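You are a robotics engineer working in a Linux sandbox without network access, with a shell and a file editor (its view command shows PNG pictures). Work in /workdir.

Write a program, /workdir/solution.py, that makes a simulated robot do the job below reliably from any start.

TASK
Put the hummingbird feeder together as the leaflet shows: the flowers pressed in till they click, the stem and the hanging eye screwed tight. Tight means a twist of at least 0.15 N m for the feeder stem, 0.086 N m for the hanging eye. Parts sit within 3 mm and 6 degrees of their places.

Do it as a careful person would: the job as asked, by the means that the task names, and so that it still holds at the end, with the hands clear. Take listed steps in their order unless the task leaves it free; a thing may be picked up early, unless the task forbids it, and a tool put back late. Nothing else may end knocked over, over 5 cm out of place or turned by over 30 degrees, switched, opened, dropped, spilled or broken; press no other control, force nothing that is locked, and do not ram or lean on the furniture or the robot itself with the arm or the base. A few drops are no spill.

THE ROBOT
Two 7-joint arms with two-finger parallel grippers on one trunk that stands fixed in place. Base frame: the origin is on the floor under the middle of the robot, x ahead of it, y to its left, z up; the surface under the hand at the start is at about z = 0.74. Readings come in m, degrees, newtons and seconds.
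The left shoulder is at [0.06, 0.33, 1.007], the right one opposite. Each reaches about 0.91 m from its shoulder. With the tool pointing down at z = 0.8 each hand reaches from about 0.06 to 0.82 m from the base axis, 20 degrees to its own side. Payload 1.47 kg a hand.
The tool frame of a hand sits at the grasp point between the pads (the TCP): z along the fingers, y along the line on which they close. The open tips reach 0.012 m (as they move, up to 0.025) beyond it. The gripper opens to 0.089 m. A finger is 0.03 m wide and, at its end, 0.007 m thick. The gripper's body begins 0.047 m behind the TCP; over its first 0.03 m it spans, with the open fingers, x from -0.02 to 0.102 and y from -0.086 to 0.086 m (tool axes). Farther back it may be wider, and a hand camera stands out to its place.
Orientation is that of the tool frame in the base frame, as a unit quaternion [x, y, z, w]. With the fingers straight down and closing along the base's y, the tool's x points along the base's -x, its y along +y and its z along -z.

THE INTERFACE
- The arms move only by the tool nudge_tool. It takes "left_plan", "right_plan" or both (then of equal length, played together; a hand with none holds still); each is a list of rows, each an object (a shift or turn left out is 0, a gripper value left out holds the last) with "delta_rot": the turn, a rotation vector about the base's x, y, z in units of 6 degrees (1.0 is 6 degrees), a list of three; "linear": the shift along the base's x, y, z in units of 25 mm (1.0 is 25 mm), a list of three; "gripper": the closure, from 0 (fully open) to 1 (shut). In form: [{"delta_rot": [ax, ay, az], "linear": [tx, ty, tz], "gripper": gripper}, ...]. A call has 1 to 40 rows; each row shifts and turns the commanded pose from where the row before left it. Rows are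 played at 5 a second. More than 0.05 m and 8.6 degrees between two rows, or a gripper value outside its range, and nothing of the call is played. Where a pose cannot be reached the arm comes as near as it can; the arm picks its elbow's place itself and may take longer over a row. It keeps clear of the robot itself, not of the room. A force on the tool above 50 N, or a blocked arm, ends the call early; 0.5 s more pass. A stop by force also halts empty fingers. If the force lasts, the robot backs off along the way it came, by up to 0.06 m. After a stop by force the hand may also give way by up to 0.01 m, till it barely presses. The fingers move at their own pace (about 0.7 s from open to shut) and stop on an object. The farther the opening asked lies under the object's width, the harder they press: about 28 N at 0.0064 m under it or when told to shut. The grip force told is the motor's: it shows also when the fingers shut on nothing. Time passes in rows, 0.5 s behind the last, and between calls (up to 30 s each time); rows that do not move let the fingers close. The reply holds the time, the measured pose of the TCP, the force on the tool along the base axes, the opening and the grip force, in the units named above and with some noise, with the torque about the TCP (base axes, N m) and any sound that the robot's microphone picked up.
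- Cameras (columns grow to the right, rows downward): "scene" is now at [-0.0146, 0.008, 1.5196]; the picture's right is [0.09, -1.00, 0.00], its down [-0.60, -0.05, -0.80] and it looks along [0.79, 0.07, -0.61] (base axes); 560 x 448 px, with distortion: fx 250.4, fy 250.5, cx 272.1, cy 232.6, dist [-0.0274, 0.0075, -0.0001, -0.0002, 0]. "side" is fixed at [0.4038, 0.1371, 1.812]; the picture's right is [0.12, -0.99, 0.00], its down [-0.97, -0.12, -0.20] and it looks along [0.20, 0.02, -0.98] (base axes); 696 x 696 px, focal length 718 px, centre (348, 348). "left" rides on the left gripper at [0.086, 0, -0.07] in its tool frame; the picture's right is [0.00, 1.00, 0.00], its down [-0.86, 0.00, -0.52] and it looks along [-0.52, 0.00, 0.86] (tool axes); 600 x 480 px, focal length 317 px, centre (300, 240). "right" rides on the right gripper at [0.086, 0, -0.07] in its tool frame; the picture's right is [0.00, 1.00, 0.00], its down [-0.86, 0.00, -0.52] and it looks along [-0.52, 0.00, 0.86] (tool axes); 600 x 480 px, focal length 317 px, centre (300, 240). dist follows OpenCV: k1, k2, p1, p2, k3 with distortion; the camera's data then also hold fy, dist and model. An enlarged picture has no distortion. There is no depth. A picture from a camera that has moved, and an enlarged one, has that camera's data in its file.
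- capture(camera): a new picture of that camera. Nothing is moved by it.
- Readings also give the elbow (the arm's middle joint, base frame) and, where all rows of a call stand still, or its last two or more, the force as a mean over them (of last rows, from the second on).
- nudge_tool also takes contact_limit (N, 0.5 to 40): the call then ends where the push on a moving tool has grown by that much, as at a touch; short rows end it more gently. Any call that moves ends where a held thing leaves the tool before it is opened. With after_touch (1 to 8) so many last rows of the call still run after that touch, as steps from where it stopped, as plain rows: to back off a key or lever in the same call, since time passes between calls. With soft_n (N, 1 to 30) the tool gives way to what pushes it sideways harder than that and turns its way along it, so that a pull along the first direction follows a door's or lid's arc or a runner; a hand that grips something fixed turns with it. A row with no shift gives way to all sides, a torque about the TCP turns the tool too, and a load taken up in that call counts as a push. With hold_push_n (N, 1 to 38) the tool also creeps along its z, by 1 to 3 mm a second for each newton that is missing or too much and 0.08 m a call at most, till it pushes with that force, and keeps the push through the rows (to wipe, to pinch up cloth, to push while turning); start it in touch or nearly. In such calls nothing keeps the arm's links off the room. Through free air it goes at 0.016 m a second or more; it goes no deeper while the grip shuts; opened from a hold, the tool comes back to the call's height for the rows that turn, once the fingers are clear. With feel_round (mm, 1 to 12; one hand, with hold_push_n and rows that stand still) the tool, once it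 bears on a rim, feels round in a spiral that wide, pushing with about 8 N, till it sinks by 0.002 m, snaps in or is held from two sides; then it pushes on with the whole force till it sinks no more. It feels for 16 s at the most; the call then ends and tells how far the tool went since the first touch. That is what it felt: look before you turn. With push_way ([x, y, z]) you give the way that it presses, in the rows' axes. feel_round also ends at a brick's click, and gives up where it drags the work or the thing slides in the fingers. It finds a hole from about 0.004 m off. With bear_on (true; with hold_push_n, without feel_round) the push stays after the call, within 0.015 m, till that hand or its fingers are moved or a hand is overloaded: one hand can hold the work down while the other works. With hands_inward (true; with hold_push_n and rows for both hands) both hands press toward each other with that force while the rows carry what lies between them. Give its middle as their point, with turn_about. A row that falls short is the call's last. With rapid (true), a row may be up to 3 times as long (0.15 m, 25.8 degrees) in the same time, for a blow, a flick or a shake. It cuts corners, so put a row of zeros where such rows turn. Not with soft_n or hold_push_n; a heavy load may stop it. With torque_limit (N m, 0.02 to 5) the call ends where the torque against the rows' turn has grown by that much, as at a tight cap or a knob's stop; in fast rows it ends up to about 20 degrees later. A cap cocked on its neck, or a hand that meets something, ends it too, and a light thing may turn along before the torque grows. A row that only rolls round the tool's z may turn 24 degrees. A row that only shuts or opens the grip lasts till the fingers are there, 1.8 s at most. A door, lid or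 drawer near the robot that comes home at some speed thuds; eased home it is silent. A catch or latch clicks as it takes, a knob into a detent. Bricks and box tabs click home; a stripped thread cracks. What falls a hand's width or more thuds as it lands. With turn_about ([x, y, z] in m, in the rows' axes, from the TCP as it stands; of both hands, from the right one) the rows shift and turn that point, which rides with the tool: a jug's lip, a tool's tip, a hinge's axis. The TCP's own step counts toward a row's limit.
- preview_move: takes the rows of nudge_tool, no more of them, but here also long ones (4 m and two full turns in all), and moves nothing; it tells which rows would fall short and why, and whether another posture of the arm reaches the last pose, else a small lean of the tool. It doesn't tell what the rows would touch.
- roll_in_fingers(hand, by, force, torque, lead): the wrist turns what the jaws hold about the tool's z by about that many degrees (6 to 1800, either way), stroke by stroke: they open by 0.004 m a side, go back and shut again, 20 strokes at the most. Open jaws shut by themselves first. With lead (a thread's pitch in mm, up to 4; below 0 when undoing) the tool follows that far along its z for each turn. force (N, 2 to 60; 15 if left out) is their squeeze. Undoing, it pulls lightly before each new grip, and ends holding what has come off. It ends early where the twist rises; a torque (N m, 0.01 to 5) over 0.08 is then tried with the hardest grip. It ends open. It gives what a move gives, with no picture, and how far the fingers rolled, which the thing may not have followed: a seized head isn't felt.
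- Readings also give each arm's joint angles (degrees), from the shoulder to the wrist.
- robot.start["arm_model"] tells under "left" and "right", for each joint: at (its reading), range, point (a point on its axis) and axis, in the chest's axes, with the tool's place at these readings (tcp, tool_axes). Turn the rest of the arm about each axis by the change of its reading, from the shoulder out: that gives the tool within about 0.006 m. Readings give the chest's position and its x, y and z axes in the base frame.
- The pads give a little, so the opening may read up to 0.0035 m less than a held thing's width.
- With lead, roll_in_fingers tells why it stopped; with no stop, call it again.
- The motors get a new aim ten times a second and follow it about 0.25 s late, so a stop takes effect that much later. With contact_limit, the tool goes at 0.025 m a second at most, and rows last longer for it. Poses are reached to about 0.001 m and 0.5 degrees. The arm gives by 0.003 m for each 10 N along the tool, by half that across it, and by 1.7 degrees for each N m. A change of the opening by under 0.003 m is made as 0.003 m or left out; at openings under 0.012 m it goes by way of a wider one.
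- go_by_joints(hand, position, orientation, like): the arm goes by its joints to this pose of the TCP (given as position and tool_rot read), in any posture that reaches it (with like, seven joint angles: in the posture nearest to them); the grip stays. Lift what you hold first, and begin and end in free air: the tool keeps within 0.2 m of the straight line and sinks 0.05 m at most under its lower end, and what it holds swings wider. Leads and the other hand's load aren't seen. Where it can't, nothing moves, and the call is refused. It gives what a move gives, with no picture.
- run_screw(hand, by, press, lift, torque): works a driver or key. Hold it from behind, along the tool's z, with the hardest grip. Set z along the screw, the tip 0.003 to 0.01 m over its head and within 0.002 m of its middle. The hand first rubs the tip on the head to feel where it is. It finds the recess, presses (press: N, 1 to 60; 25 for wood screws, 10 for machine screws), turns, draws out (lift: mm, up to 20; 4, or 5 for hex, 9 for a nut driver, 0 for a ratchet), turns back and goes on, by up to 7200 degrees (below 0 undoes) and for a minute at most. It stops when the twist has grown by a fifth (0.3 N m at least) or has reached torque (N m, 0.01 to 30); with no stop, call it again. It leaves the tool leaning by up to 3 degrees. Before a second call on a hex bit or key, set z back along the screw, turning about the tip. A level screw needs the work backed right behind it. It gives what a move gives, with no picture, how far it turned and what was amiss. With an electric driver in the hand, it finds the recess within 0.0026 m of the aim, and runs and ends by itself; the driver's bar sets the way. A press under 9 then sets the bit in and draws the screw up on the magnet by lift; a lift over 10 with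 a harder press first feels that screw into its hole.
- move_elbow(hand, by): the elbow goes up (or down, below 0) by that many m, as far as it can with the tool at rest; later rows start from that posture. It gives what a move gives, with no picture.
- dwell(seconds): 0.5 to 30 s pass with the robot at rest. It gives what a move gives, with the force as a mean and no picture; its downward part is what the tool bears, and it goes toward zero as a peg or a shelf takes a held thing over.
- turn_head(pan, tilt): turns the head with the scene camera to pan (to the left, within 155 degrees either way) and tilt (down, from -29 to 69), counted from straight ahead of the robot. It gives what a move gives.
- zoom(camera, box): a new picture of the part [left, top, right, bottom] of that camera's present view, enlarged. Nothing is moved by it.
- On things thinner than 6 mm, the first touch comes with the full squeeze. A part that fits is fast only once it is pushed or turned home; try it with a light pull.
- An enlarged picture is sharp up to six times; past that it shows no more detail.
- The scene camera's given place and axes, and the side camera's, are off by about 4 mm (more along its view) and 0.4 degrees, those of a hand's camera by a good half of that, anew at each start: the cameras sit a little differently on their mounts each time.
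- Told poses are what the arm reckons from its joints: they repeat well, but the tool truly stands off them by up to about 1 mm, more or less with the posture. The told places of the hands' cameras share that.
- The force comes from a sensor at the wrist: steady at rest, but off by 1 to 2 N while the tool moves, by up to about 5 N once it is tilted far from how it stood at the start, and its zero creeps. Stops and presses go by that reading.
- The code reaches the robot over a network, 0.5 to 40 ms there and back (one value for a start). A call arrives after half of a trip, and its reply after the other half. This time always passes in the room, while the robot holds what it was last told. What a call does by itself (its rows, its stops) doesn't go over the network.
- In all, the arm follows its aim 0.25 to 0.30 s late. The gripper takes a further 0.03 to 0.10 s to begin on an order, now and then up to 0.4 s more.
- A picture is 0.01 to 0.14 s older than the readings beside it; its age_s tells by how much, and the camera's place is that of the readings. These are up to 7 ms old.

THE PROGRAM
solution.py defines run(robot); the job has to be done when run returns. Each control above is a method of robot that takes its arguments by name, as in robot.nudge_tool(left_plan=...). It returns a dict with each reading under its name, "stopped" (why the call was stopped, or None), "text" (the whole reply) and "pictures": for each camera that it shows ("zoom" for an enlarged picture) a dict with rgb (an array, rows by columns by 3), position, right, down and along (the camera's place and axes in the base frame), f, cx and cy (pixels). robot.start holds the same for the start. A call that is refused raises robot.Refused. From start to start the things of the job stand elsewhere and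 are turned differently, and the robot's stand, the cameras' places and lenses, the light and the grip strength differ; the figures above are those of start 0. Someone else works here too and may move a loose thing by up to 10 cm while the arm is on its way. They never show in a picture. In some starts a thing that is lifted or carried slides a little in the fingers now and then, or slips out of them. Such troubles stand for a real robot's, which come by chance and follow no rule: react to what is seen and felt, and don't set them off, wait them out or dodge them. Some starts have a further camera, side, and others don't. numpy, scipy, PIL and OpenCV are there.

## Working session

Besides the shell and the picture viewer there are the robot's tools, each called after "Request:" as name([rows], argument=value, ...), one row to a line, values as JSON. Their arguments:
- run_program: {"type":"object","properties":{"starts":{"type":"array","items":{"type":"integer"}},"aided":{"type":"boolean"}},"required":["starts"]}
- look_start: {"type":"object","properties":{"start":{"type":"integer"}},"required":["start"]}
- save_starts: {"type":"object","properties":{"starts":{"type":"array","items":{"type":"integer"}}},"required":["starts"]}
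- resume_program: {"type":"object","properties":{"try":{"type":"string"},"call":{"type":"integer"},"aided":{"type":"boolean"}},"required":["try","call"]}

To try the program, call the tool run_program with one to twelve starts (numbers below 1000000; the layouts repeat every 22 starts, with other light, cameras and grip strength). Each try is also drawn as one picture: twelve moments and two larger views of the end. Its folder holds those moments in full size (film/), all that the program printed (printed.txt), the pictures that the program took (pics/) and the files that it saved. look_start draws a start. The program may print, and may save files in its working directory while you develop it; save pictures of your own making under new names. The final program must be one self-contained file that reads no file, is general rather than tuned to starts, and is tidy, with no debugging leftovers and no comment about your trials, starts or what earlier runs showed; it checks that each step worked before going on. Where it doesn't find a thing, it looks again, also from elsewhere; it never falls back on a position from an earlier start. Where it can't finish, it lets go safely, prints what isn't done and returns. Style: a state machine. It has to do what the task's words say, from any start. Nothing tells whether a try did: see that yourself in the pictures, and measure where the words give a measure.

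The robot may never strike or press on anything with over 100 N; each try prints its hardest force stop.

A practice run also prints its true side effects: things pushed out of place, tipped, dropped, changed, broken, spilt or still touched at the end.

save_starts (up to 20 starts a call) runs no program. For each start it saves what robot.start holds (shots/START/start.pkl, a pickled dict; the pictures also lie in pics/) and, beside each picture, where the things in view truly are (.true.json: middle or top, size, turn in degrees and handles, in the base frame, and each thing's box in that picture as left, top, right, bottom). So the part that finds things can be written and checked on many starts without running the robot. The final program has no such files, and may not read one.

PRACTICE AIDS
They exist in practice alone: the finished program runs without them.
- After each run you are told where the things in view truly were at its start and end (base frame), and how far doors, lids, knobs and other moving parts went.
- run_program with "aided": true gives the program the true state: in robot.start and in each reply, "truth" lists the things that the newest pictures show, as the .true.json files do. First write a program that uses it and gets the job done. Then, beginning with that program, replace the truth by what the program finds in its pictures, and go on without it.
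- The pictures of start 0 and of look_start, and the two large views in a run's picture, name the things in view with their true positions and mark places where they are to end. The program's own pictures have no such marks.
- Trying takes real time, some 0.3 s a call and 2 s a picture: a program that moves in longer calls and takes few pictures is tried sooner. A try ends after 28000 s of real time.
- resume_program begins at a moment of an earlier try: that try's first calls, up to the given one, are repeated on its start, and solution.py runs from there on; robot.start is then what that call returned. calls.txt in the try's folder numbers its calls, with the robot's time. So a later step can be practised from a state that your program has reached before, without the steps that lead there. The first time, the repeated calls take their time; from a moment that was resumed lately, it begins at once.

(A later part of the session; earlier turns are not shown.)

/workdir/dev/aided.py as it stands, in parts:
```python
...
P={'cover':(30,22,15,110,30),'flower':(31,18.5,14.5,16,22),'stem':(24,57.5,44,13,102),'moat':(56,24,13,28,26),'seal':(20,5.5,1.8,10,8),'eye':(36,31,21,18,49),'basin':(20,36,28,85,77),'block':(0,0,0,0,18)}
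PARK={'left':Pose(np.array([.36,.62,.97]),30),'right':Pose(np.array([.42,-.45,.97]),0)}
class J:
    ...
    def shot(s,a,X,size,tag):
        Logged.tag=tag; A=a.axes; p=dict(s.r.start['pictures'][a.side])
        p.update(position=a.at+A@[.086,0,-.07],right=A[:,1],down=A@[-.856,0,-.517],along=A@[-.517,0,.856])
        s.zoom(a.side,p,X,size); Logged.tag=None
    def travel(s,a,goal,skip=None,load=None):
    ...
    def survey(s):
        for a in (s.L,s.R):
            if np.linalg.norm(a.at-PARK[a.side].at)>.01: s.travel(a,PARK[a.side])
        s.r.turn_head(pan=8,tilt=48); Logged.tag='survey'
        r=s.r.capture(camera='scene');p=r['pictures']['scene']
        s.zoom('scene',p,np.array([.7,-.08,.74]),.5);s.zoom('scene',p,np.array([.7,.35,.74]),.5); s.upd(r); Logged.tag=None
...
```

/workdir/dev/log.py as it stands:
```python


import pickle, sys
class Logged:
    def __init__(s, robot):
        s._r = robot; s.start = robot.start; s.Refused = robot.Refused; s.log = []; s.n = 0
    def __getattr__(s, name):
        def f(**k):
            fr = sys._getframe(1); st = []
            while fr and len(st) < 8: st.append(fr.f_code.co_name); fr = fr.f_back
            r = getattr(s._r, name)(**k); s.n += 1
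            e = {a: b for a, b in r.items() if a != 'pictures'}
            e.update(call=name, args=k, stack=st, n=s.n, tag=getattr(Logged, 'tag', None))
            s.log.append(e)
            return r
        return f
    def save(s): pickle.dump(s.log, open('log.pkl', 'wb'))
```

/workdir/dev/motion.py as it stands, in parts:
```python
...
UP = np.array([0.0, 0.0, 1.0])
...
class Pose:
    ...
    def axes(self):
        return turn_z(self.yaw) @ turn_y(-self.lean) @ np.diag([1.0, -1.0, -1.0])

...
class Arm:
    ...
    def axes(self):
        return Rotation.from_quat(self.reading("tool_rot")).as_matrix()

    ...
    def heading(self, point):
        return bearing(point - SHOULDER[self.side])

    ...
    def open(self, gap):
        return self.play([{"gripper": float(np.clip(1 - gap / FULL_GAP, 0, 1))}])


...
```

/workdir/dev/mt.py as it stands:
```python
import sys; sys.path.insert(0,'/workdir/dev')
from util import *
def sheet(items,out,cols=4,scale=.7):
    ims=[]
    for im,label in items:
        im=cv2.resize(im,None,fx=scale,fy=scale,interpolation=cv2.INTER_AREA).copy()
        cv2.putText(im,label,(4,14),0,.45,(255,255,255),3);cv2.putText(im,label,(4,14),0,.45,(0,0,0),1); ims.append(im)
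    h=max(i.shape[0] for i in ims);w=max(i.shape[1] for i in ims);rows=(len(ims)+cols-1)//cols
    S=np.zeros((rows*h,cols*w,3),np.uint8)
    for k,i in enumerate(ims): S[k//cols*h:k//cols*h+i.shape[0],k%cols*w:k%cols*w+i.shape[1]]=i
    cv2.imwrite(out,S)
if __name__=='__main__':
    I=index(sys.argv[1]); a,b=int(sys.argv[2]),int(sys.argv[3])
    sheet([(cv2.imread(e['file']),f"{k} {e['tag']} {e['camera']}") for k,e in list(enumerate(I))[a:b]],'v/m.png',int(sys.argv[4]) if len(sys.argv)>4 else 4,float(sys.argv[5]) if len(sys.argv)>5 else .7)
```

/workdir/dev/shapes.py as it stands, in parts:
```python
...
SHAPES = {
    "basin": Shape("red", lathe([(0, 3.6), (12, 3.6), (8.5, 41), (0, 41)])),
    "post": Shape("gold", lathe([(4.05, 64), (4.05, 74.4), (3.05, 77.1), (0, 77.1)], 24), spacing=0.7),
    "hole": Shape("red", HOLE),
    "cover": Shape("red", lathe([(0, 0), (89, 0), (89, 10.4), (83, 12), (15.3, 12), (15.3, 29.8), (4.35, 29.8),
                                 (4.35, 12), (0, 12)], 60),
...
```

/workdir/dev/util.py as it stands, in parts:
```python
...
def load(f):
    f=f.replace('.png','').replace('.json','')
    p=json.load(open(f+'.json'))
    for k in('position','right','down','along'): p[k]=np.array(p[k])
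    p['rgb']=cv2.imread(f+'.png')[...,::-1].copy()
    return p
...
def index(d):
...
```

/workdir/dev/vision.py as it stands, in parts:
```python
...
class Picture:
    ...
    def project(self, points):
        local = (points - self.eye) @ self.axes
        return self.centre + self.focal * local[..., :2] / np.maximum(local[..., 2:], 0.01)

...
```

```bash
cd /workdir
python3 - <<'E'
import sys; sys.path.insert(0,'dev')
from dv import *
exec(open('dev/parts0.py').read())
# colour statistics by class in scene and hand pictures
def stats(P,X):
    u=np.round(P.project(np.array(X))).astype(int); ok=np.all((u>2)&(u<P.size-3),1); u=u[ok]
    if not len(u): return None
    c=cv2.blur(P.rgb,(3,3))[u[:,1],u[:,0]].astype(float); r,g,b=np.median(c,0)
    return np.array([(r-g)/(r+g+20),(g-b)/(g+b+30),(r+g+b)/3/100])
for s in (2,3,4,5,7,9,12,16):
    I=index(f'data/a{s}'); e=I[1]; P=Picture(load(e['file'])); T={t['name'].split()[-1]:np.array(t['centre']) for t in e['truth']}
    ring=lambda r:np.c_[np.cos(np.arange(12)*.52),np.sin(np.arange(12)*.52),np.zeros(12)]*r
    print(s,'table',stats(P,[.56,.06,.74]+ring(.01)),'leaf',stats(P,[.99,.02,.80]+ring(.02)),'basin',stats(P,T['basin']*[1,1,0]+[0,0,.745]+ring(.055)),'block',stats(P,T['block']+[0,0,.009]+ring(.014)),'flow',stats(P,T['flower']+[0,0,.009]+ring(.007)),'stem',stats(P,T['stem']+np.arange(-.045,.005,.004)[:,None]*UP),'seal',stats(P,T['seal']+ring(.006)))
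E
python3 dev/mt.py data/a2 29 44 5 .6
```

```text
Traceback (most recent call last):
  File "<stdin>", line 13, in <module>
KeyError: 'block'
```

View /workdir/v/m.png

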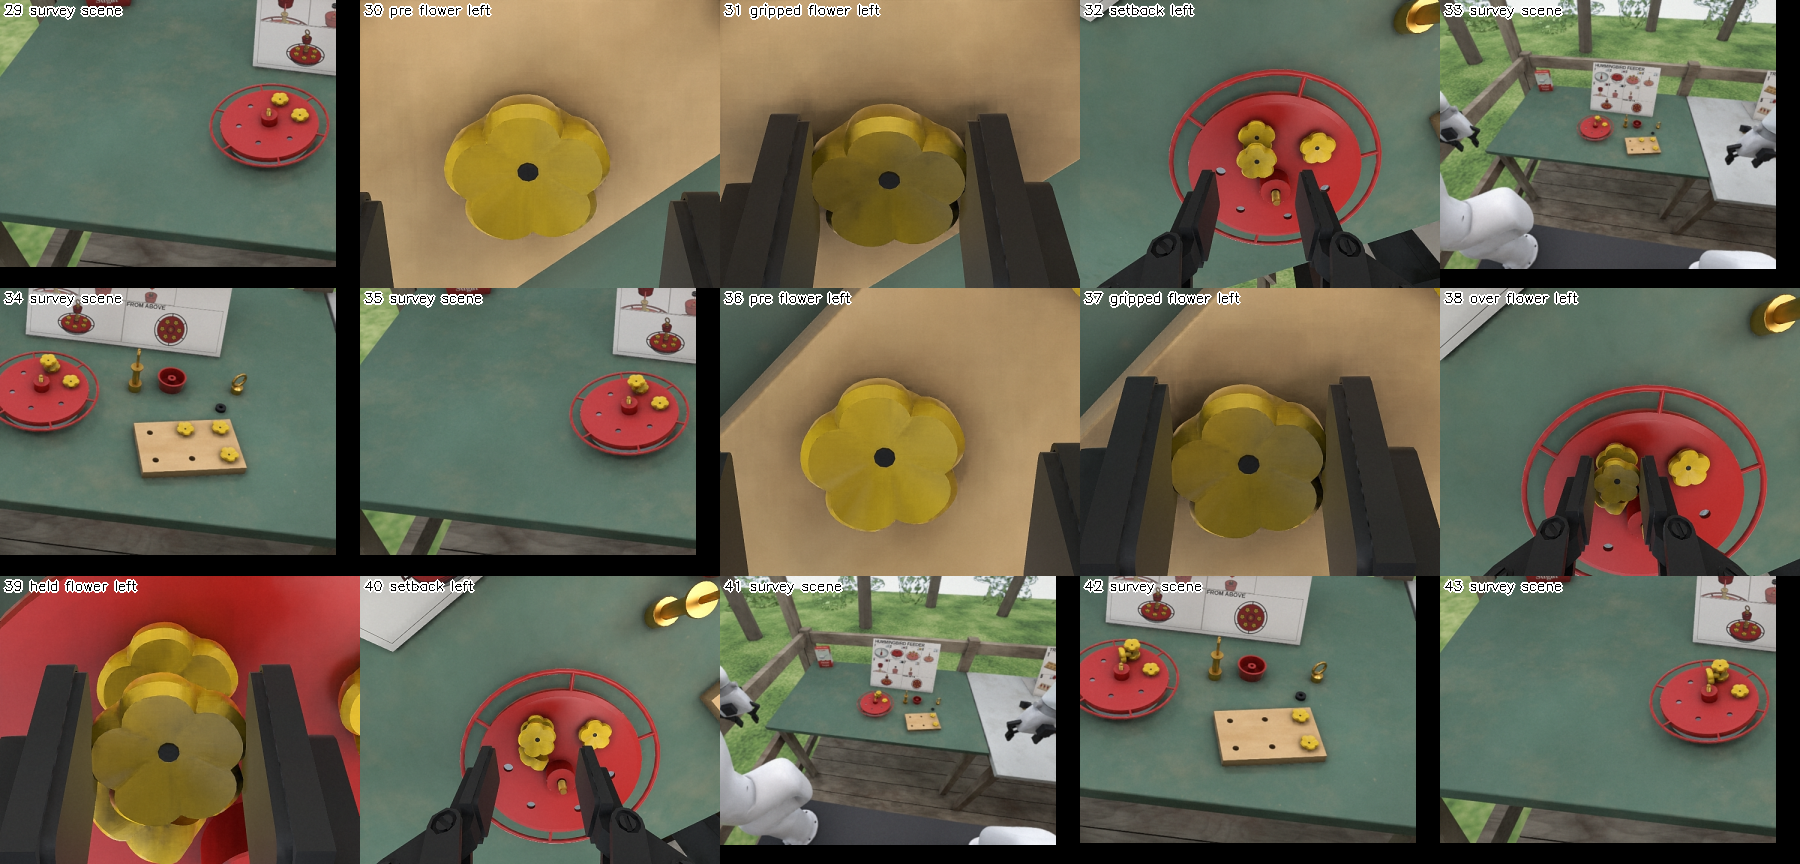

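```bash
cd /workdir; cat > dev/collect.py <<'E'
def run(robot):
    r=Logged(robot)
    try:
        j=J(r); j.survey()
        for a,p in((j.L,[.62,.25,.95]),(j.R,[.62,-.15,.95])):
            a.open(.044); p=np.array(p); j.travel(a,Pose(p,a.heading(p),25)); j.shot(a,a.at+a.axes[:,2]*.005,.075,'fingers')
            Logged.tag='wide'; r.capture(camera=a.side); Logged.tag=None
            j.travel(a,PARK[a.side]); j.shot(a,a.at+a.axes[:,2]*.005,.075,'fingerspark')
    finally: r.save()
    print(' '*2500)
E
cat dev/motion.py dev/log.py dev/aided.py dev/collect.py > solution.py
```

```text
(no output)
```

Request:
run_program(starts=[22,23,28,30,32,33,35,36,37,39,41,43], aided=true)

```text
start 22: the program ran to its end; ended at 31 s after 18 calls; force stops 0; side effects: none; picture: runs/014_start22/film.png
truly, at the start (base frame, m): feeder basin middle [0.663, 0.133, 0.778], turned -88.0 degrees; feeder cover middle [0.654, 0.436, 0.755], turned -80.0 degrees; ant moat middle [0.813, -0.096, 0.753], turned -86.0 degrees; moat seal middle [0.705, -0.142, 0.744], turned -108.0 degrees; feeder flower middle [0.565, -0.013, 0.757], turned -83.0 degrees; feeder flower middle [0.573, -0.077, 0.757], turned -83.0 degrees; feeder flower middle [0.58, -0.14, 0.757], turned -83.0 degrees; feeder flower middle [0.629, -0.006, 0.757], turned -83.0 degrees; feeder flower middle [0.636, -0.069, 0.757], turned -83.0 degrees; feeder flower middle [0.644, -0.133, 0.757], turned -83.0 degrees; feeder stem middle [0.804, 0.016, 0.791], turned -55.0 degrees; hanging eye middle [0.814, -0.166, 0.764], turned -123.0 degrees; flower block middle [0.605, -0.073, 0.749], turned -83.0 degrees
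truly, at the end (base frame, m): feeder basin middle [0.663, 0.133, 0.778], turned -88.0 degrees; feeder cover middle [0.654, 0.436, 0.755], turned -80.0 degrees; ant moat middle [0.813, -0.096, 0.753], turned -86.0 degrees; moat seal middle [0.705, -0.142, 0.744], turned -108.0 degrees; feeder flower middle [0.565, -0.013, 0.757], turned -83.0 degrees; feeder flower middle [0.573, -0.077, 0.757], turned -83.0 degrees; feeder flower middle [0.58, -0.14, 0.757], turned -83.0 degrees; feeder flower middle [0.629, -0.006, 0.757], turned -83.0 degrees; feeder flower middle [0.636, -0.069, 0.757], turned -83.0 degrees; feeder flower middle [0.644, -0.133, 0.757], turned -83.0 degrees; feeder stem middle [0.804, 0.016, 0.791], turned -55.0 degrees; hanging eye middle [0.814, -0.166, 0.764], turned -123.0 degrees

start 23: the program ran to its end; ended at 31 s after 18 calls; force stops 0; side effects: none; picture: runs/014_start23/film.png
truly, at the start (base frame, m): feeder basin middle [0.651, 0.167, 0.778], turned -84.0 degrees; feeder cover middle [0.633, 0.433, 0.755], turned -81.0 degrees; ant moat middle [0.756, -0.095, 0.753], turned -93.0 degrees; moat seal middle [0.745, -0.177, 0.744], turned -88.0 degrees; feeder flower middle [0.603, 0.018, 0.757], turned -87.0 degrees; feeder flower middle [0.606, -0.046, 0.757], turned -87.0 degrees; feeder flower middle [0.609, -0.11, 0.757], turned -87.0 degrees; feeder flower middle [0.667, 0.021, 0.757], turned -87.0 degrees; feeder flower middle [0.67, -0.043, 0.757], turned -87.0 degrees; feeder flower middle [0.673, -0.107, 0.757], turned -87.0 degrees; feeder stem middle [0.795, -0.016, 0.791], turned -99.0 degrees; hanging eye middle [0.856, -0.172, 0.764], turned -86.0 degrees; flower block middle [0.638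, -0.044, 0.749], turned -87.0 degrees
truly, at the end (base frame, m): feeder basin middle [0.651, 0.167, 0.778], turned -84.0 degrees; feeder cover middle [0.633, 0.433, 0.755], turned -81.0 degrees; ant moat middle [0.756, -0.095, 0.753], turned -93.0 degrees; moat seal middle [0.745, -0.177, 0.744], turned -88.0 degrees; feeder flower middle [0.603, 0.018, 0.757], turned -87.0 degrees; feeder flower middle [0.606, -0.046, 0.757], turned -87.0 degrees; feeder flower middle [0.609, -0.11, 0.757], turned -87.0 degrees; feeder flower middle [0.667, 0.021, 0.757], turned -87.0 degrees; feeder flower middle [0.67, -0.043, 0.757], turned -87.0 degrees; feeder flower middle [0.673, -0.107, 0.757], turned -87.0 degrees; feeder stem middle [0.795, -0.016, 0.791], turned -99.0 degrees; hanging eye middle [0.856, -0.172, 0.764], turned -86.0 degrees

start 28: the program ran to its end; ended at 31 s after 18 calls; force stops 0; side effects: none; picture: runs/014_start28/film.png
truly, at the start (base frame, m): feeder basin middle [0.665, 0.165, 0.778], turned -84.0 degrees; feeder cover middle [0.736, 0.403, 0.755], turned -94.0 degrees; ant moat middle [0.767, -0.103, 0.753], turned -90.0 degrees; moat seal middle [0.655, -0.216, 0.744], turned -97.0 degrees; feeder flower middle [0.588, 0.015, 0.757], turned -98.0 degrees; feeder flower middle [0.58, -0.048, 0.757], turned -98.0 degrees; feeder flower middle [0.571, -0.111, 0.757], turned -98.0 degrees; feeder flower middle [0.652, 0.007, 0.757], turned -98.0 degrees; feeder flower middle [0.643, -0.057, 0.757], turned -98.0 degrees; feeder flower middle [0.634, -0.12, 0.757], turned -98.0 degrees; feeder stem middle [0.82, -0.004, 0.791], turned -89.0 degrees; hanging eye middle [0.763, -0.238, 0.764], turned -116.0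 degrees; flower block middle [0.611, -0.052, 0.749], turned -98.0 degrees
truly, at the end (base frame, m): feeder basin middle [0.665, 0.165, 0.778], turned -84.0 degrees; feeder cover middle [0.736, 0.403, 0.755], turned -94.0 degrees; ant moat middle [0.767, -0.103, 0.753], turned -90.0 degrees; moat seal middle [0.655, -0.216, 0.744], turned -97.0 degrees; feeder flower middle [0.588, 0.015, 0.757], turned -98.0 degrees; feeder flower middle [0.58, -0.048, 0.757], turned -98.0 degrees; feeder flower middle [0.571, -0.111, 0.757], turned -98.0 degrees; feeder flower middle [0.652, 0.007, 0.757], turned -98.0 degrees; feeder flower middle [0.643, -0.057, 0.757], turned -98.0 degrees; feeder flower middle [0.634, -0.12, 0.757], turned -98.0 degrees; feeder stem middle [0.82, -0.004, 0.791], turned -89.0 degrees; hanging eye middle [0.763, -0.238, 0.764], turned -116.0 degrees

start 30: the program ran to its end; ended at 31 s after 18 calls; force stops 0; side effects: none; picture: runs/014_start30/film.png
truly, at the start (base frame, m): feeder basin middle [0.662, 0.152, 0.778], turned -102.0 degrees; feeder cover middle [0.685, 0.409, 0.755], turned -104.0 degrees; ant moat middle [0.758, -0.085, 0.753], turned -124.0 degrees; moat seal middle [0.743, -0.176, 0.744], turned -111.0 degrees; feeder flower middle [0.605, -0.022, 0.757], turned -99.0 degrees; feeder flower middle [0.594, -0.085, 0.757], turned -99.0 degrees; feeder flower middle [0.584, -0.148, 0.757], turned -99.0 degrees; feeder flower middle [0.668, -0.032, 0.757], turned -99.0 degrees; feeder flower middle [0.658, -0.096, 0.757], turned -99.0 degrees; feeder flower middle [0.647, -0.159, 0.757], turned -99.0 degrees; feeder stem middle [0.82, 0.087, 0.791], turned -112.0 degrees; hanging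 eye middle [0.833, -0.167, 0.764], turned -57.0 degrees; flower block middle [0.626, -0.09, 0.749], turned -99.0 degrees
truly, at the end (base frame, m): feeder basin middle [0.662, 0.152, 0.778], turned -102.0 degrees; feeder cover middle [0.685, 0.409, 0.755], turned -104.0 degrees; ant moat middle [0.758, -0.085, 0.753], turned -124.0 degrees; moat seal middle [0.743, -0.176, 0.744], turned -111.0 degrees; feeder flower middle [0.605, -0.022, 0.757], turned -99.0 degrees; feeder flower middle [0.594, -0.085, 0.757], turned -99.0 degrees; feeder flower middle [0.584, -0.148, 0.757], turned -99.0 degrees; feeder flower middle [0.668, -0.032, 0.757], turned -99.0 degrees; feeder flower middle [0.658, -0.096, 0.757], turned -99.0 degrees; feeder flower middle [0.647, -0.159, 0.757], turned -99.0 degrees; feeder stem middle [0.82, 0.087, 0.791], turned -112.0 degrees; hanging eye middle [0.833, -0.167, 0.764], turned -57.0 degrees

start 32: the program ran to its end; ended at 31 s after 18 calls; force stops 0; side effects: none; picture: runs/014_start32/film.png
truly, at the start (base frame, m): feeder basin middle [0.713, 0.169, 0.778], turned -90.0 degrees; feeder cover middle [0.705, 0.383, 0.755], turned -90.0 degrees; ant moat middle [0.816, -0.102, 0.753], turned -91.0 degrees; moat seal middle [0.745, -0.139, 0.744], turned -90.0 degrees; feeder flower middle [0.564, -0.017, 0.757], turned -64.0 degrees; feeder flower middle [0.593, -0.074, 0.757], turned -64.0 degrees; feeder flower middle [0.621, -0.132, 0.757], turned -64.0 degrees; feeder flower middle [0.622, 0.011, 0.757], turned -64.0 degrees; feeder flower middle [0.65, -0.046, 0.757], turned -64.0 degrees; feeder flower middle [0.679, -0.103, 0.757], turned -64.0 degrees; feeder stem middle [0.806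, 0.05, 0.791], turned -65.0 degrees; hanging eye middle [0.796, -0.24, 0.764], turned -96.0 degrees; flower block middle [0.621, -0.06, 0.749], turned -64.0 degrees
truly, at the end (base frame, m): feeder basin middle [0.713, 0.169, 0.778], turned -90.0 degrees; feeder cover middle [0.705, 0.383, 0.755], turned -90.0 degrees; ant moat middle [0.816, -0.102, 0.753], turned -91.0 degrees; moat seal middle [0.745, -0.139, 0.744], turned -90.0 degrees; feeder flower middle [0.564, -0.017, 0.757], turned -64.0 degrees; feeder flower middle [0.593, -0.074, 0.757], turned -64.0 degrees; feeder flower middle [0.621, -0.132, 0.757], turned -64.0 degrees; feeder flower middle [0.622, 0.011, 0.757], turned -64.0 degrees; feeder flower middle [0.65, -0.046, 0.757], turned -64.0 degrees; feeder flower middle [0.679, -0.103, 0.757], turned -64.0 degrees; feeder stem middle [0.806, 0.05, 0.791], turned -65.0 degrees; hanging eye middle [0.796, -0.24, 0.764], turned -96.0 degrees

start 33: the program ran to its end; ended at 30 s after 18 calls; force stops 0; side effects: none; picture: runs/014_start33/film.png
truly, at the start (base frame, m): feeder basin middle [0.68, 0.16, 0.778], turned -69.0 degrees; feeder cover middle [0.704, 0.42, 0.755], turned -105.0 degrees; ant moat middle [0.766, -0.086, 0.753], turned -92.0 degrees; moat seal middle [0.67, -0.222, 0.744], turned -117.0 degrees; feeder flower middle [0.557, -0.03, 0.757], turned -74.0 degrees; feeder flower middle [0.574, -0.092, 0.757], turned -74.0 degrees; feeder flower middle [0.592, -0.153, 0.757], turned -74.0 degrees; feeder flower middle [0.619, -0.013, 0.757], turned -74.0 degrees; feeder flower middle [0.636, -0.074, 0.757], turned -74.0 degrees; feeder flower middle [0.653, -0.136, 0.757], turned -74.0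 degrees; feeder stem middle [0.832, 0.014, 0.791], turned -63.0 degrees; hanging eye middle [0.834, -0.058, 0.764], turned -72.0 degrees; flower block middle [0.605, -0.083, 0.749], turned -74.0 degrees
truly, at the end (base frame, m): feeder basin middle [0.68, 0.16, 0.778], turned -69.0 degrees; feeder cover middle [0.704, 0.42, 0.755], turned -105.0 degrees; ant moat middle [0.766, -0.086, 0.753], turned -92.0 degrees; moat seal middle [0.67, -0.222, 0.744], turned -117.0 degrees; feeder flower middle [0.557, -0.03, 0.757], turned -74.0 degrees; feeder flower middle [0.574, -0.092, 0.757], turned -74.0 degrees; feeder flower middle [0.592, -0.153, 0.757], turned -74.0 degrees; feeder flower middle [0.619, -0.013, 0.757], turned -74.0 degrees; feeder flower middle [0.636, -0.074, 0.757], turned -74.0 degrees; feeder flower middle [0.653, -0.136, 0.757], turned -74.0 degrees; feeder stem middle [0.832, 0.014, 0.791], turned -63.0 degrees; hanging eye middle [0.834, -0.058, 0.764], turned -72.0 degrees

start 35: the program ran to its end; ended at 31 s after 18 calls; force stops 0; side effects: none; picture: runs/014_start35/film.png
truly, at the start (base frame, m): feeder basin middle [0.66, 0.169, 0.778], turned -90.0 degrees; feeder cover middle [0.667, 0.421, 0.755], turned -95.0 degrees; ant moat middle [0.757, -0.037, 0.753], turned -75.0 degrees; moat seal middle [0.747, -0.149, 0.744], turned -89.0 degrees; feeder flower middle [0.611, -0.022, 0.757], turned -109.0 degrees; feeder flower middle [0.59, -0.083, 0.757], turned -109.0 degrees; feeder flower middle [0.57, -0.143, 0.757], turned -109.0 degrees; feeder flower middle [0.671, -0.043, 0.757], turned -109.0 degrees; feeder flower middle [0.651, -0.103, 0.757], turned -109.0 degrees; feeder flower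 middle [0.63, -0.164, 0.757], turned -109.0 degrees; feeder stem middle [0.746, 0.048, 0.791], turned -101.0 degrees; hanging eye middle [0.827, -0.23, 0.764], turned -63.0 degrees; flower block middle [0.621, -0.093, 0.749], turned -109.0 degrees
truly, at the end (base frame, m): feeder basin middle [0.66, 0.169, 0.778], turned -90.0 degrees; feeder cover middle [0.667, 0.421, 0.755], turned -95.0 degrees; ant moat middle [0.757, -0.037, 0.753], turned -75.0 degrees; moat seal middle [0.747, -0.149, 0.744], turned -89.0 degrees; feeder flower middle [0.611, -0.022, 0.757], turned -109.0 degrees; feeder flower middle [0.59, -0.083, 0.757], turned -109.0 degrees; feeder flower middle [0.57, -0.143, 0.757], turned -109.0 degrees; feeder flower middle [0.671, -0.043, 0.757], turned -109.0 degrees; feeder flower middle [0.651, -0.103, 0.757], turned -109.0 degrees; feeder flower middle [0.63, -0.164, 0.757], turned -109.0 degrees; feeder stem middle [0.746, 0.048, 0.791], turned -101.0 degrees; hanging eye middle [0.827, -0.23, 0.764], turned -63.0 degrees

start 36: the program ran to its end; ended at 31 s after 18 calls; force stops 0; side effects: none; picture: runs/014_start36/film.png
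truly, at the start (base frame, m): feeder basin middle [0.646, 0.142, 0.778], turned -73.0 degrees; feeder cover middle [0.659, 0.409, 0.755], turned -103.0 degrees; ant moat middle [0.802, -0.086, 0.753], turned -85.0 degrees; moat seal middle [0.751, -0.205, 0.744], turned -126.0 degrees; feeder flower middle [0.609, -0.044, 0.757], turned -107.0 degrees; feeder flower middle [0.591, -0.105, 0.757], turned -107.0 degrees; feeder flower middle [0.573, -0.167, 0.757], turned -107.0 degrees; feeder flower middle [0.67, -0.062, 0.757], turned -107.0 degrees; feeder flower middle [0.652, -0.123, 0.757], turned -107.0 degrees; feeder flower middle [0.634, -0.185, 0.757], turned -107.0 degrees; feeder stem middle [0.802, -0.002, 0.791], turned -59.0 degrees; hanging eye middle [0.817, -0.183, 0.764], turned -74.0 degrees; flower block middle [0.621, -0.114, 0.749], turned -107.0 degrees
truly, at the end (base frame, m): feeder basin middle [0.646, 0.142, 0.778], turned -73.0 degrees; feeder cover middle [0.659, 0.409, 0.755], turned -103.0 degrees; ant moat middle [0.802, -0.086, 0.753], turned -85.0 degrees; moat seal middle [0.751, -0.205, 0.744], turned -126.0 degrees; feeder flower middle [0.609, -0.044, 0.757], turned -107.0 degrees; feeder flower middle [0.591, -0.105, 0.757], turned -107.0 degrees; feeder flower middle [0.573, -0.167, 0.757], turned -107.0 degrees; feeder flower middle [0.67, -0.062, 0.757], turned -107.0 degrees; feeder flower middle [0.652, -0.123, 0.757], turned -107.0 degrees; feeder flower middle [0.634, -0.185, 0.757], turned -107.0 degrees; feeder stem middle [0.802, -0.002, 0.791], turned -59.0 degrees; hanging eye middle [0.817, -0.183, 0.764], turned -74.0 degrees; flower block middle [0.621, -0.114, 0.749], turned -107.0 degrees

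start 37: the program ran to its end; ended at 31 s after 18 calls; force stops 0; side effects: none; picture: runs/014_start37/film.png
truly, at the start (base frame, m): feeder basin middle [0.666, 0.157, 0.778], turned -113.0 degrees; feeder cover middle [0.707, 0.444, 0.755], turned -110.0 degrees; ant moat middle [0.747, -0.015, 0.753], turned -114.0 degrees; moat seal middle [0.729, -0.177, 0.744], turned -61.0 degrees; feeder flower middle [0.566, -0.05, 0.757], turned -89.0 degrees; feeder flower middle [0.567, -0.114, 0.757], turned -89.0 degrees; feeder flower middle [0.568, -0.178, 0.757], turned -89.0 degrees; feeder flower middle [0.63, -0.049, 0.757], turned -89.0 degrees; feeder flower middle [0.631, -0.113, 0.757], turned -89.0 degrees; feeder flower middle [0.632, -0.177, 0.757], turned -89.0 degrees; feeder stem middle [0.827, 0.114, 0.791], turned -102.0 degrees; hanging eye middle [0.831, -0.153, 0.764], turned -67.0 degrees; flower block middle [0.599, -0.114, 0.749], turned -89.0 degrees
truly, at the end (base frame, m): feeder basin middle [0.666, 0.157, 0.778], turned -113.0 degrees; feeder cover middle [0.707, 0.444, 0.755], turned -110.0 degrees; ant moat middle [0.747, -0.015, 0.753], turned -114.0 degrees; moat seal middle [0.729, -0.177, 0.744], turned -61.0 degrees; feeder flower middle [0.566, -0.05, 0.757], turned -89.0 degrees; feeder flower middle [0.567, -0.114, 0.757], turned -89.0 degrees; feeder flower middle [0.568, -0.178, 0.757], turned -89.0 degrees; feeder flower middle [0.63, -0.049, 0.757], turned -89.0 degrees; feeder flower middle [0.631, -0.113, 0.757], turned -89.0 degrees; feeder flower middle [0.632, -0.177, 0.757], turned -89.0 degrees; feeder stem middle [0.827, 0.114, 0.791], turned -102.0 degrees; hanging eye middle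 [0.831, -0.153, 0.764], turned -67.0 degrees; flower block middle [0.599, -0.114, 0.749], turned -89.0 degrees

start 39: the program ran to its end; ended at 31 s after 18 calls; force stops 0; side effects: none; picture: runs/014_start39/film.png
truly, at the start (base frame, m): feeder basin middle [0.658, 0.14, 0.778], turned -73.0 degrees; feeder cover middle [0.676, 0.435, 0.755], turned -99.0 degrees; ant moat middle [0.78, -0.083, 0.753], turned -81.0 degrees; moat seal middle [0.731, -0.183, 0.744], turned -103.0 degrees; feeder flower middle [0.566, -0.066, 0.757], turned -77.0 degrees; feeder flower middle [0.58, -0.129, 0.757], turned -77.0 degrees; feeder flower middle [0.595, -0.191, 0.757], turned -77.0 degrees; feeder flower middle [0.628, -0.052, 0.757], turned -77.0 degrees; feeder flower middle [0.643, -0.114, 0.757], turned -77.0 degrees; feeder flower middle [0.657, -0.176, 0.757], turned -77.0 degrees; feeder stem middle [0.858, 0.065, 0.791], turned -74.0 degrees; hanging eye middle [0.878, -0.139, 0.764], turned -114.0 degrees; flower block middle [0.611, -0.121, 0.749], turned -77.0 degrees
truly, at the end (base frame, m): feeder basin middle [0.658, 0.14, 0.778], turned -73.0 degrees; feeder cover middle [0.676, 0.435, 0.755], turned -99.0 degrees; ant moat middle [0.78, -0.083, 0.753], turned -81.0 degrees; moat seal middle [0.731, -0.183, 0.744], turned -103.0 degrees; feeder flower middle [0.566, -0.066, 0.757], turned -77.0 degrees; feeder flower middle [0.58, -0.129, 0.757], turned -77.0 degrees; feeder flower middle [0.595, -0.191, 0.757], turned -77.0 degrees; feeder flower middle [0.628, -0.052, 0.757], turned -77.0 degrees; feeder flower middle [0.643, -0.114, 0.757], turned -77.0 degrees; feeder flower middle [0.657, -0.176, 0.757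], turned -77.0 degrees; feeder stem middle [0.858, 0.065, 0.791], turned -74.0 degrees; hanging eye middle [0.878, -0.139, 0.764], turned -114.0 degrees; flower block middle [0.611, -0.121, 0.749], turned -77.0 degrees

start 41: the program ran to its end; ended at 31 s after 18 calls; force stops 0; side effects: none; picture: runs/014_start41/film.png
truly, at the start (base frame, m): feeder basin middle [0.705, 0.137, 0.778], turned -98.0 degrees; feeder cover middle [0.647, 0.376, 0.755], turned -87.0 degrees; ant moat middle [0.833, -0.037, 0.753], turned -88.0 degrees; moat seal middle [0.858, -0.173, 0.744], turned -125.0 degrees; feeder flower middle [0.543, -0.031, 0.757], turned -84.0 degrees; feeder flower middle [0.549, -0.095, 0.757], turned -84.0 degrees; feeder flower middle [0.556, -0.158, 0.757], turned -84.0 degrees; feeder flower middle [0.607, -0.024, 0.757], turned -84.0 degrees; feeder flower middle [0.613, -0.088, 0.757], turned -84.0 degrees; feeder flower middle [0.62, -0.152, 0.757], turned -84.0 degrees; feeder stem middle [0.714, -0.064, 0.791], turned -125.0 degrees; hanging eye middle [0.683, -0.235, 0.764], turned -60.0 degrees; flower block middle [0.581, -0.091, 0.749], turned -84.0 degrees
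truly, at the end (base frame, m): feeder basin middle [0.705, 0.137, 0.778], turned -98.0 degrees; feeder cover middle [0.647, 0.376, 0.755], turned -87.0 degrees; ant moat middle [0.833, -0.037, 0.753], turned -88.0 degrees; moat seal middle [0.858, -0.173, 0.744], turned -125.0 degrees; feeder flower middle [0.543, -0.031, 0.757], turned -84.0 degrees; feeder flower middle [0.549, -0.095, 0.757], turned -84.0 degrees; feeder flower middle [0.556, -0.158, 0.757], turned -84.0 degrees; feeder flower middle [0.607, -0.024, 0.757], turned -84.0 degrees; feeder flower middle [0.613, -0.088, 0.757], turned -84.0 degrees; feeder flower middle [0.62, -0.152, 0.757], turned -84.0 degrees; feeder stem middle [0.714, -0.064, 0.791], turned -125.0 degrees; hanging eye middle [0.683, -0.235, 0.764], turned -60.0 degrees

start 43: the program ran to its end; ended at 31 s after 18 calls; force stops 0; side effects: none; picture: runs/014_start43/film.png
truly, at the start (base frame, m): feeder basin middle [0.708, 0.176, 0.778], turned -93.0 degrees; feeder cover middle [0.665, 0.406, 0.755], turned -93.0 degrees; ant moat middle [0.732, -0.049, 0.753], turned -77.0 degrees; moat seal middle [0.648, -0.206, 0.744], turned -57.0 degrees; feeder flower middle [0.56, -0.014, 0.757], turned -85.0 degrees; feeder flower middle [0.566, -0.078, 0.757], turned -85.0 degrees; feeder flower middle [0.571, -0.142, 0.757], turned -85.0 degrees; feeder flower middle [0.624, -0.009, 0.757], turned -85.0 degrees; feeder flower middle [0.63, -0.072, 0.757], turned -85.0 degrees; feeder flower middle [0.635, -0.136, 0.757], turned -85.0 degrees; feeder stem middle [0.815, 0.005, 0.791], turned -70.0 degrees; hanging eye middle [0.797, -0.216, 0.764], turned -89.0 degrees; flower block middle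 [0.598, -0.075, 0.749], turned -85.0 degrees
truly, at the end (base frame, m): feeder basin middle [0.708, 0.176, 0.778], turned -93.0 degrees; feeder cover middle [0.665, 0.406, 0.755], turned -93.0 degrees; ant moat middle [0.732, -0.049, 0.753], turned -77.0 degrees; moat seal middle [0.648, -0.206, 0.744], turned -57.0 degrees; feeder flower middle [0.56, -0.014, 0.757], turned -85.0 degrees; feeder flower middle [0.566, -0.078, 0.757], turned -85.0 degrees; feeder flower middle [0.571, -0.142, 0.757], turned -85.0 degrees; feeder flower middle [0.624, -0.009, 0.757], turned -85.0 degrees; feeder flower middle [0.63, -0.072, 0.757], turned -85.0 degrees; feeder flower middle [0.635, -0.136, 0.757], turned -85.0 degrees; feeder stem middle [0.815, 0.005, 0.791], turned -70.0 degrees; hanging eye middle [0.797, -0.216, 0.764], turned -89.0 degrees
```

```bash
cd /workdir; ls; ls dev data runs | head -150
```

```text
data
dev
mont.py
pics
runs
shots
show.py
solution.py
start0
t.py
v
data:
a12
a16
a2
a3
a4
a5
a7
a9
cal.pkl
off.pkl

dev:
aided.py
base.py
cal1.py
collect.py
dv.py
e1.py
e2.py
e3.py
e4.py
e5.py
e6.py
lg.py
log.py
motion.py
mt.py
parts0.py
shapes.py
t1.py
t2.py
t3.py
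t4.py
t5.py
t6.py
util.py
vision.py

runs:
003_start1
004_start1
005_start1
006_start1
007_start1
008_start1
009_start1
010_start1
011_start5
012_start0
012_start1
012_start6
012_start8
013_start12
013_start16
013_start2
013_start3
013_start4
013_start5
013_start7
013_start9
014_start22
014_start23
014_start28
014_start30
014_start32
014_start33
014_start35
014_start36
014_start37
014_start39
014_start41
014_start43
```

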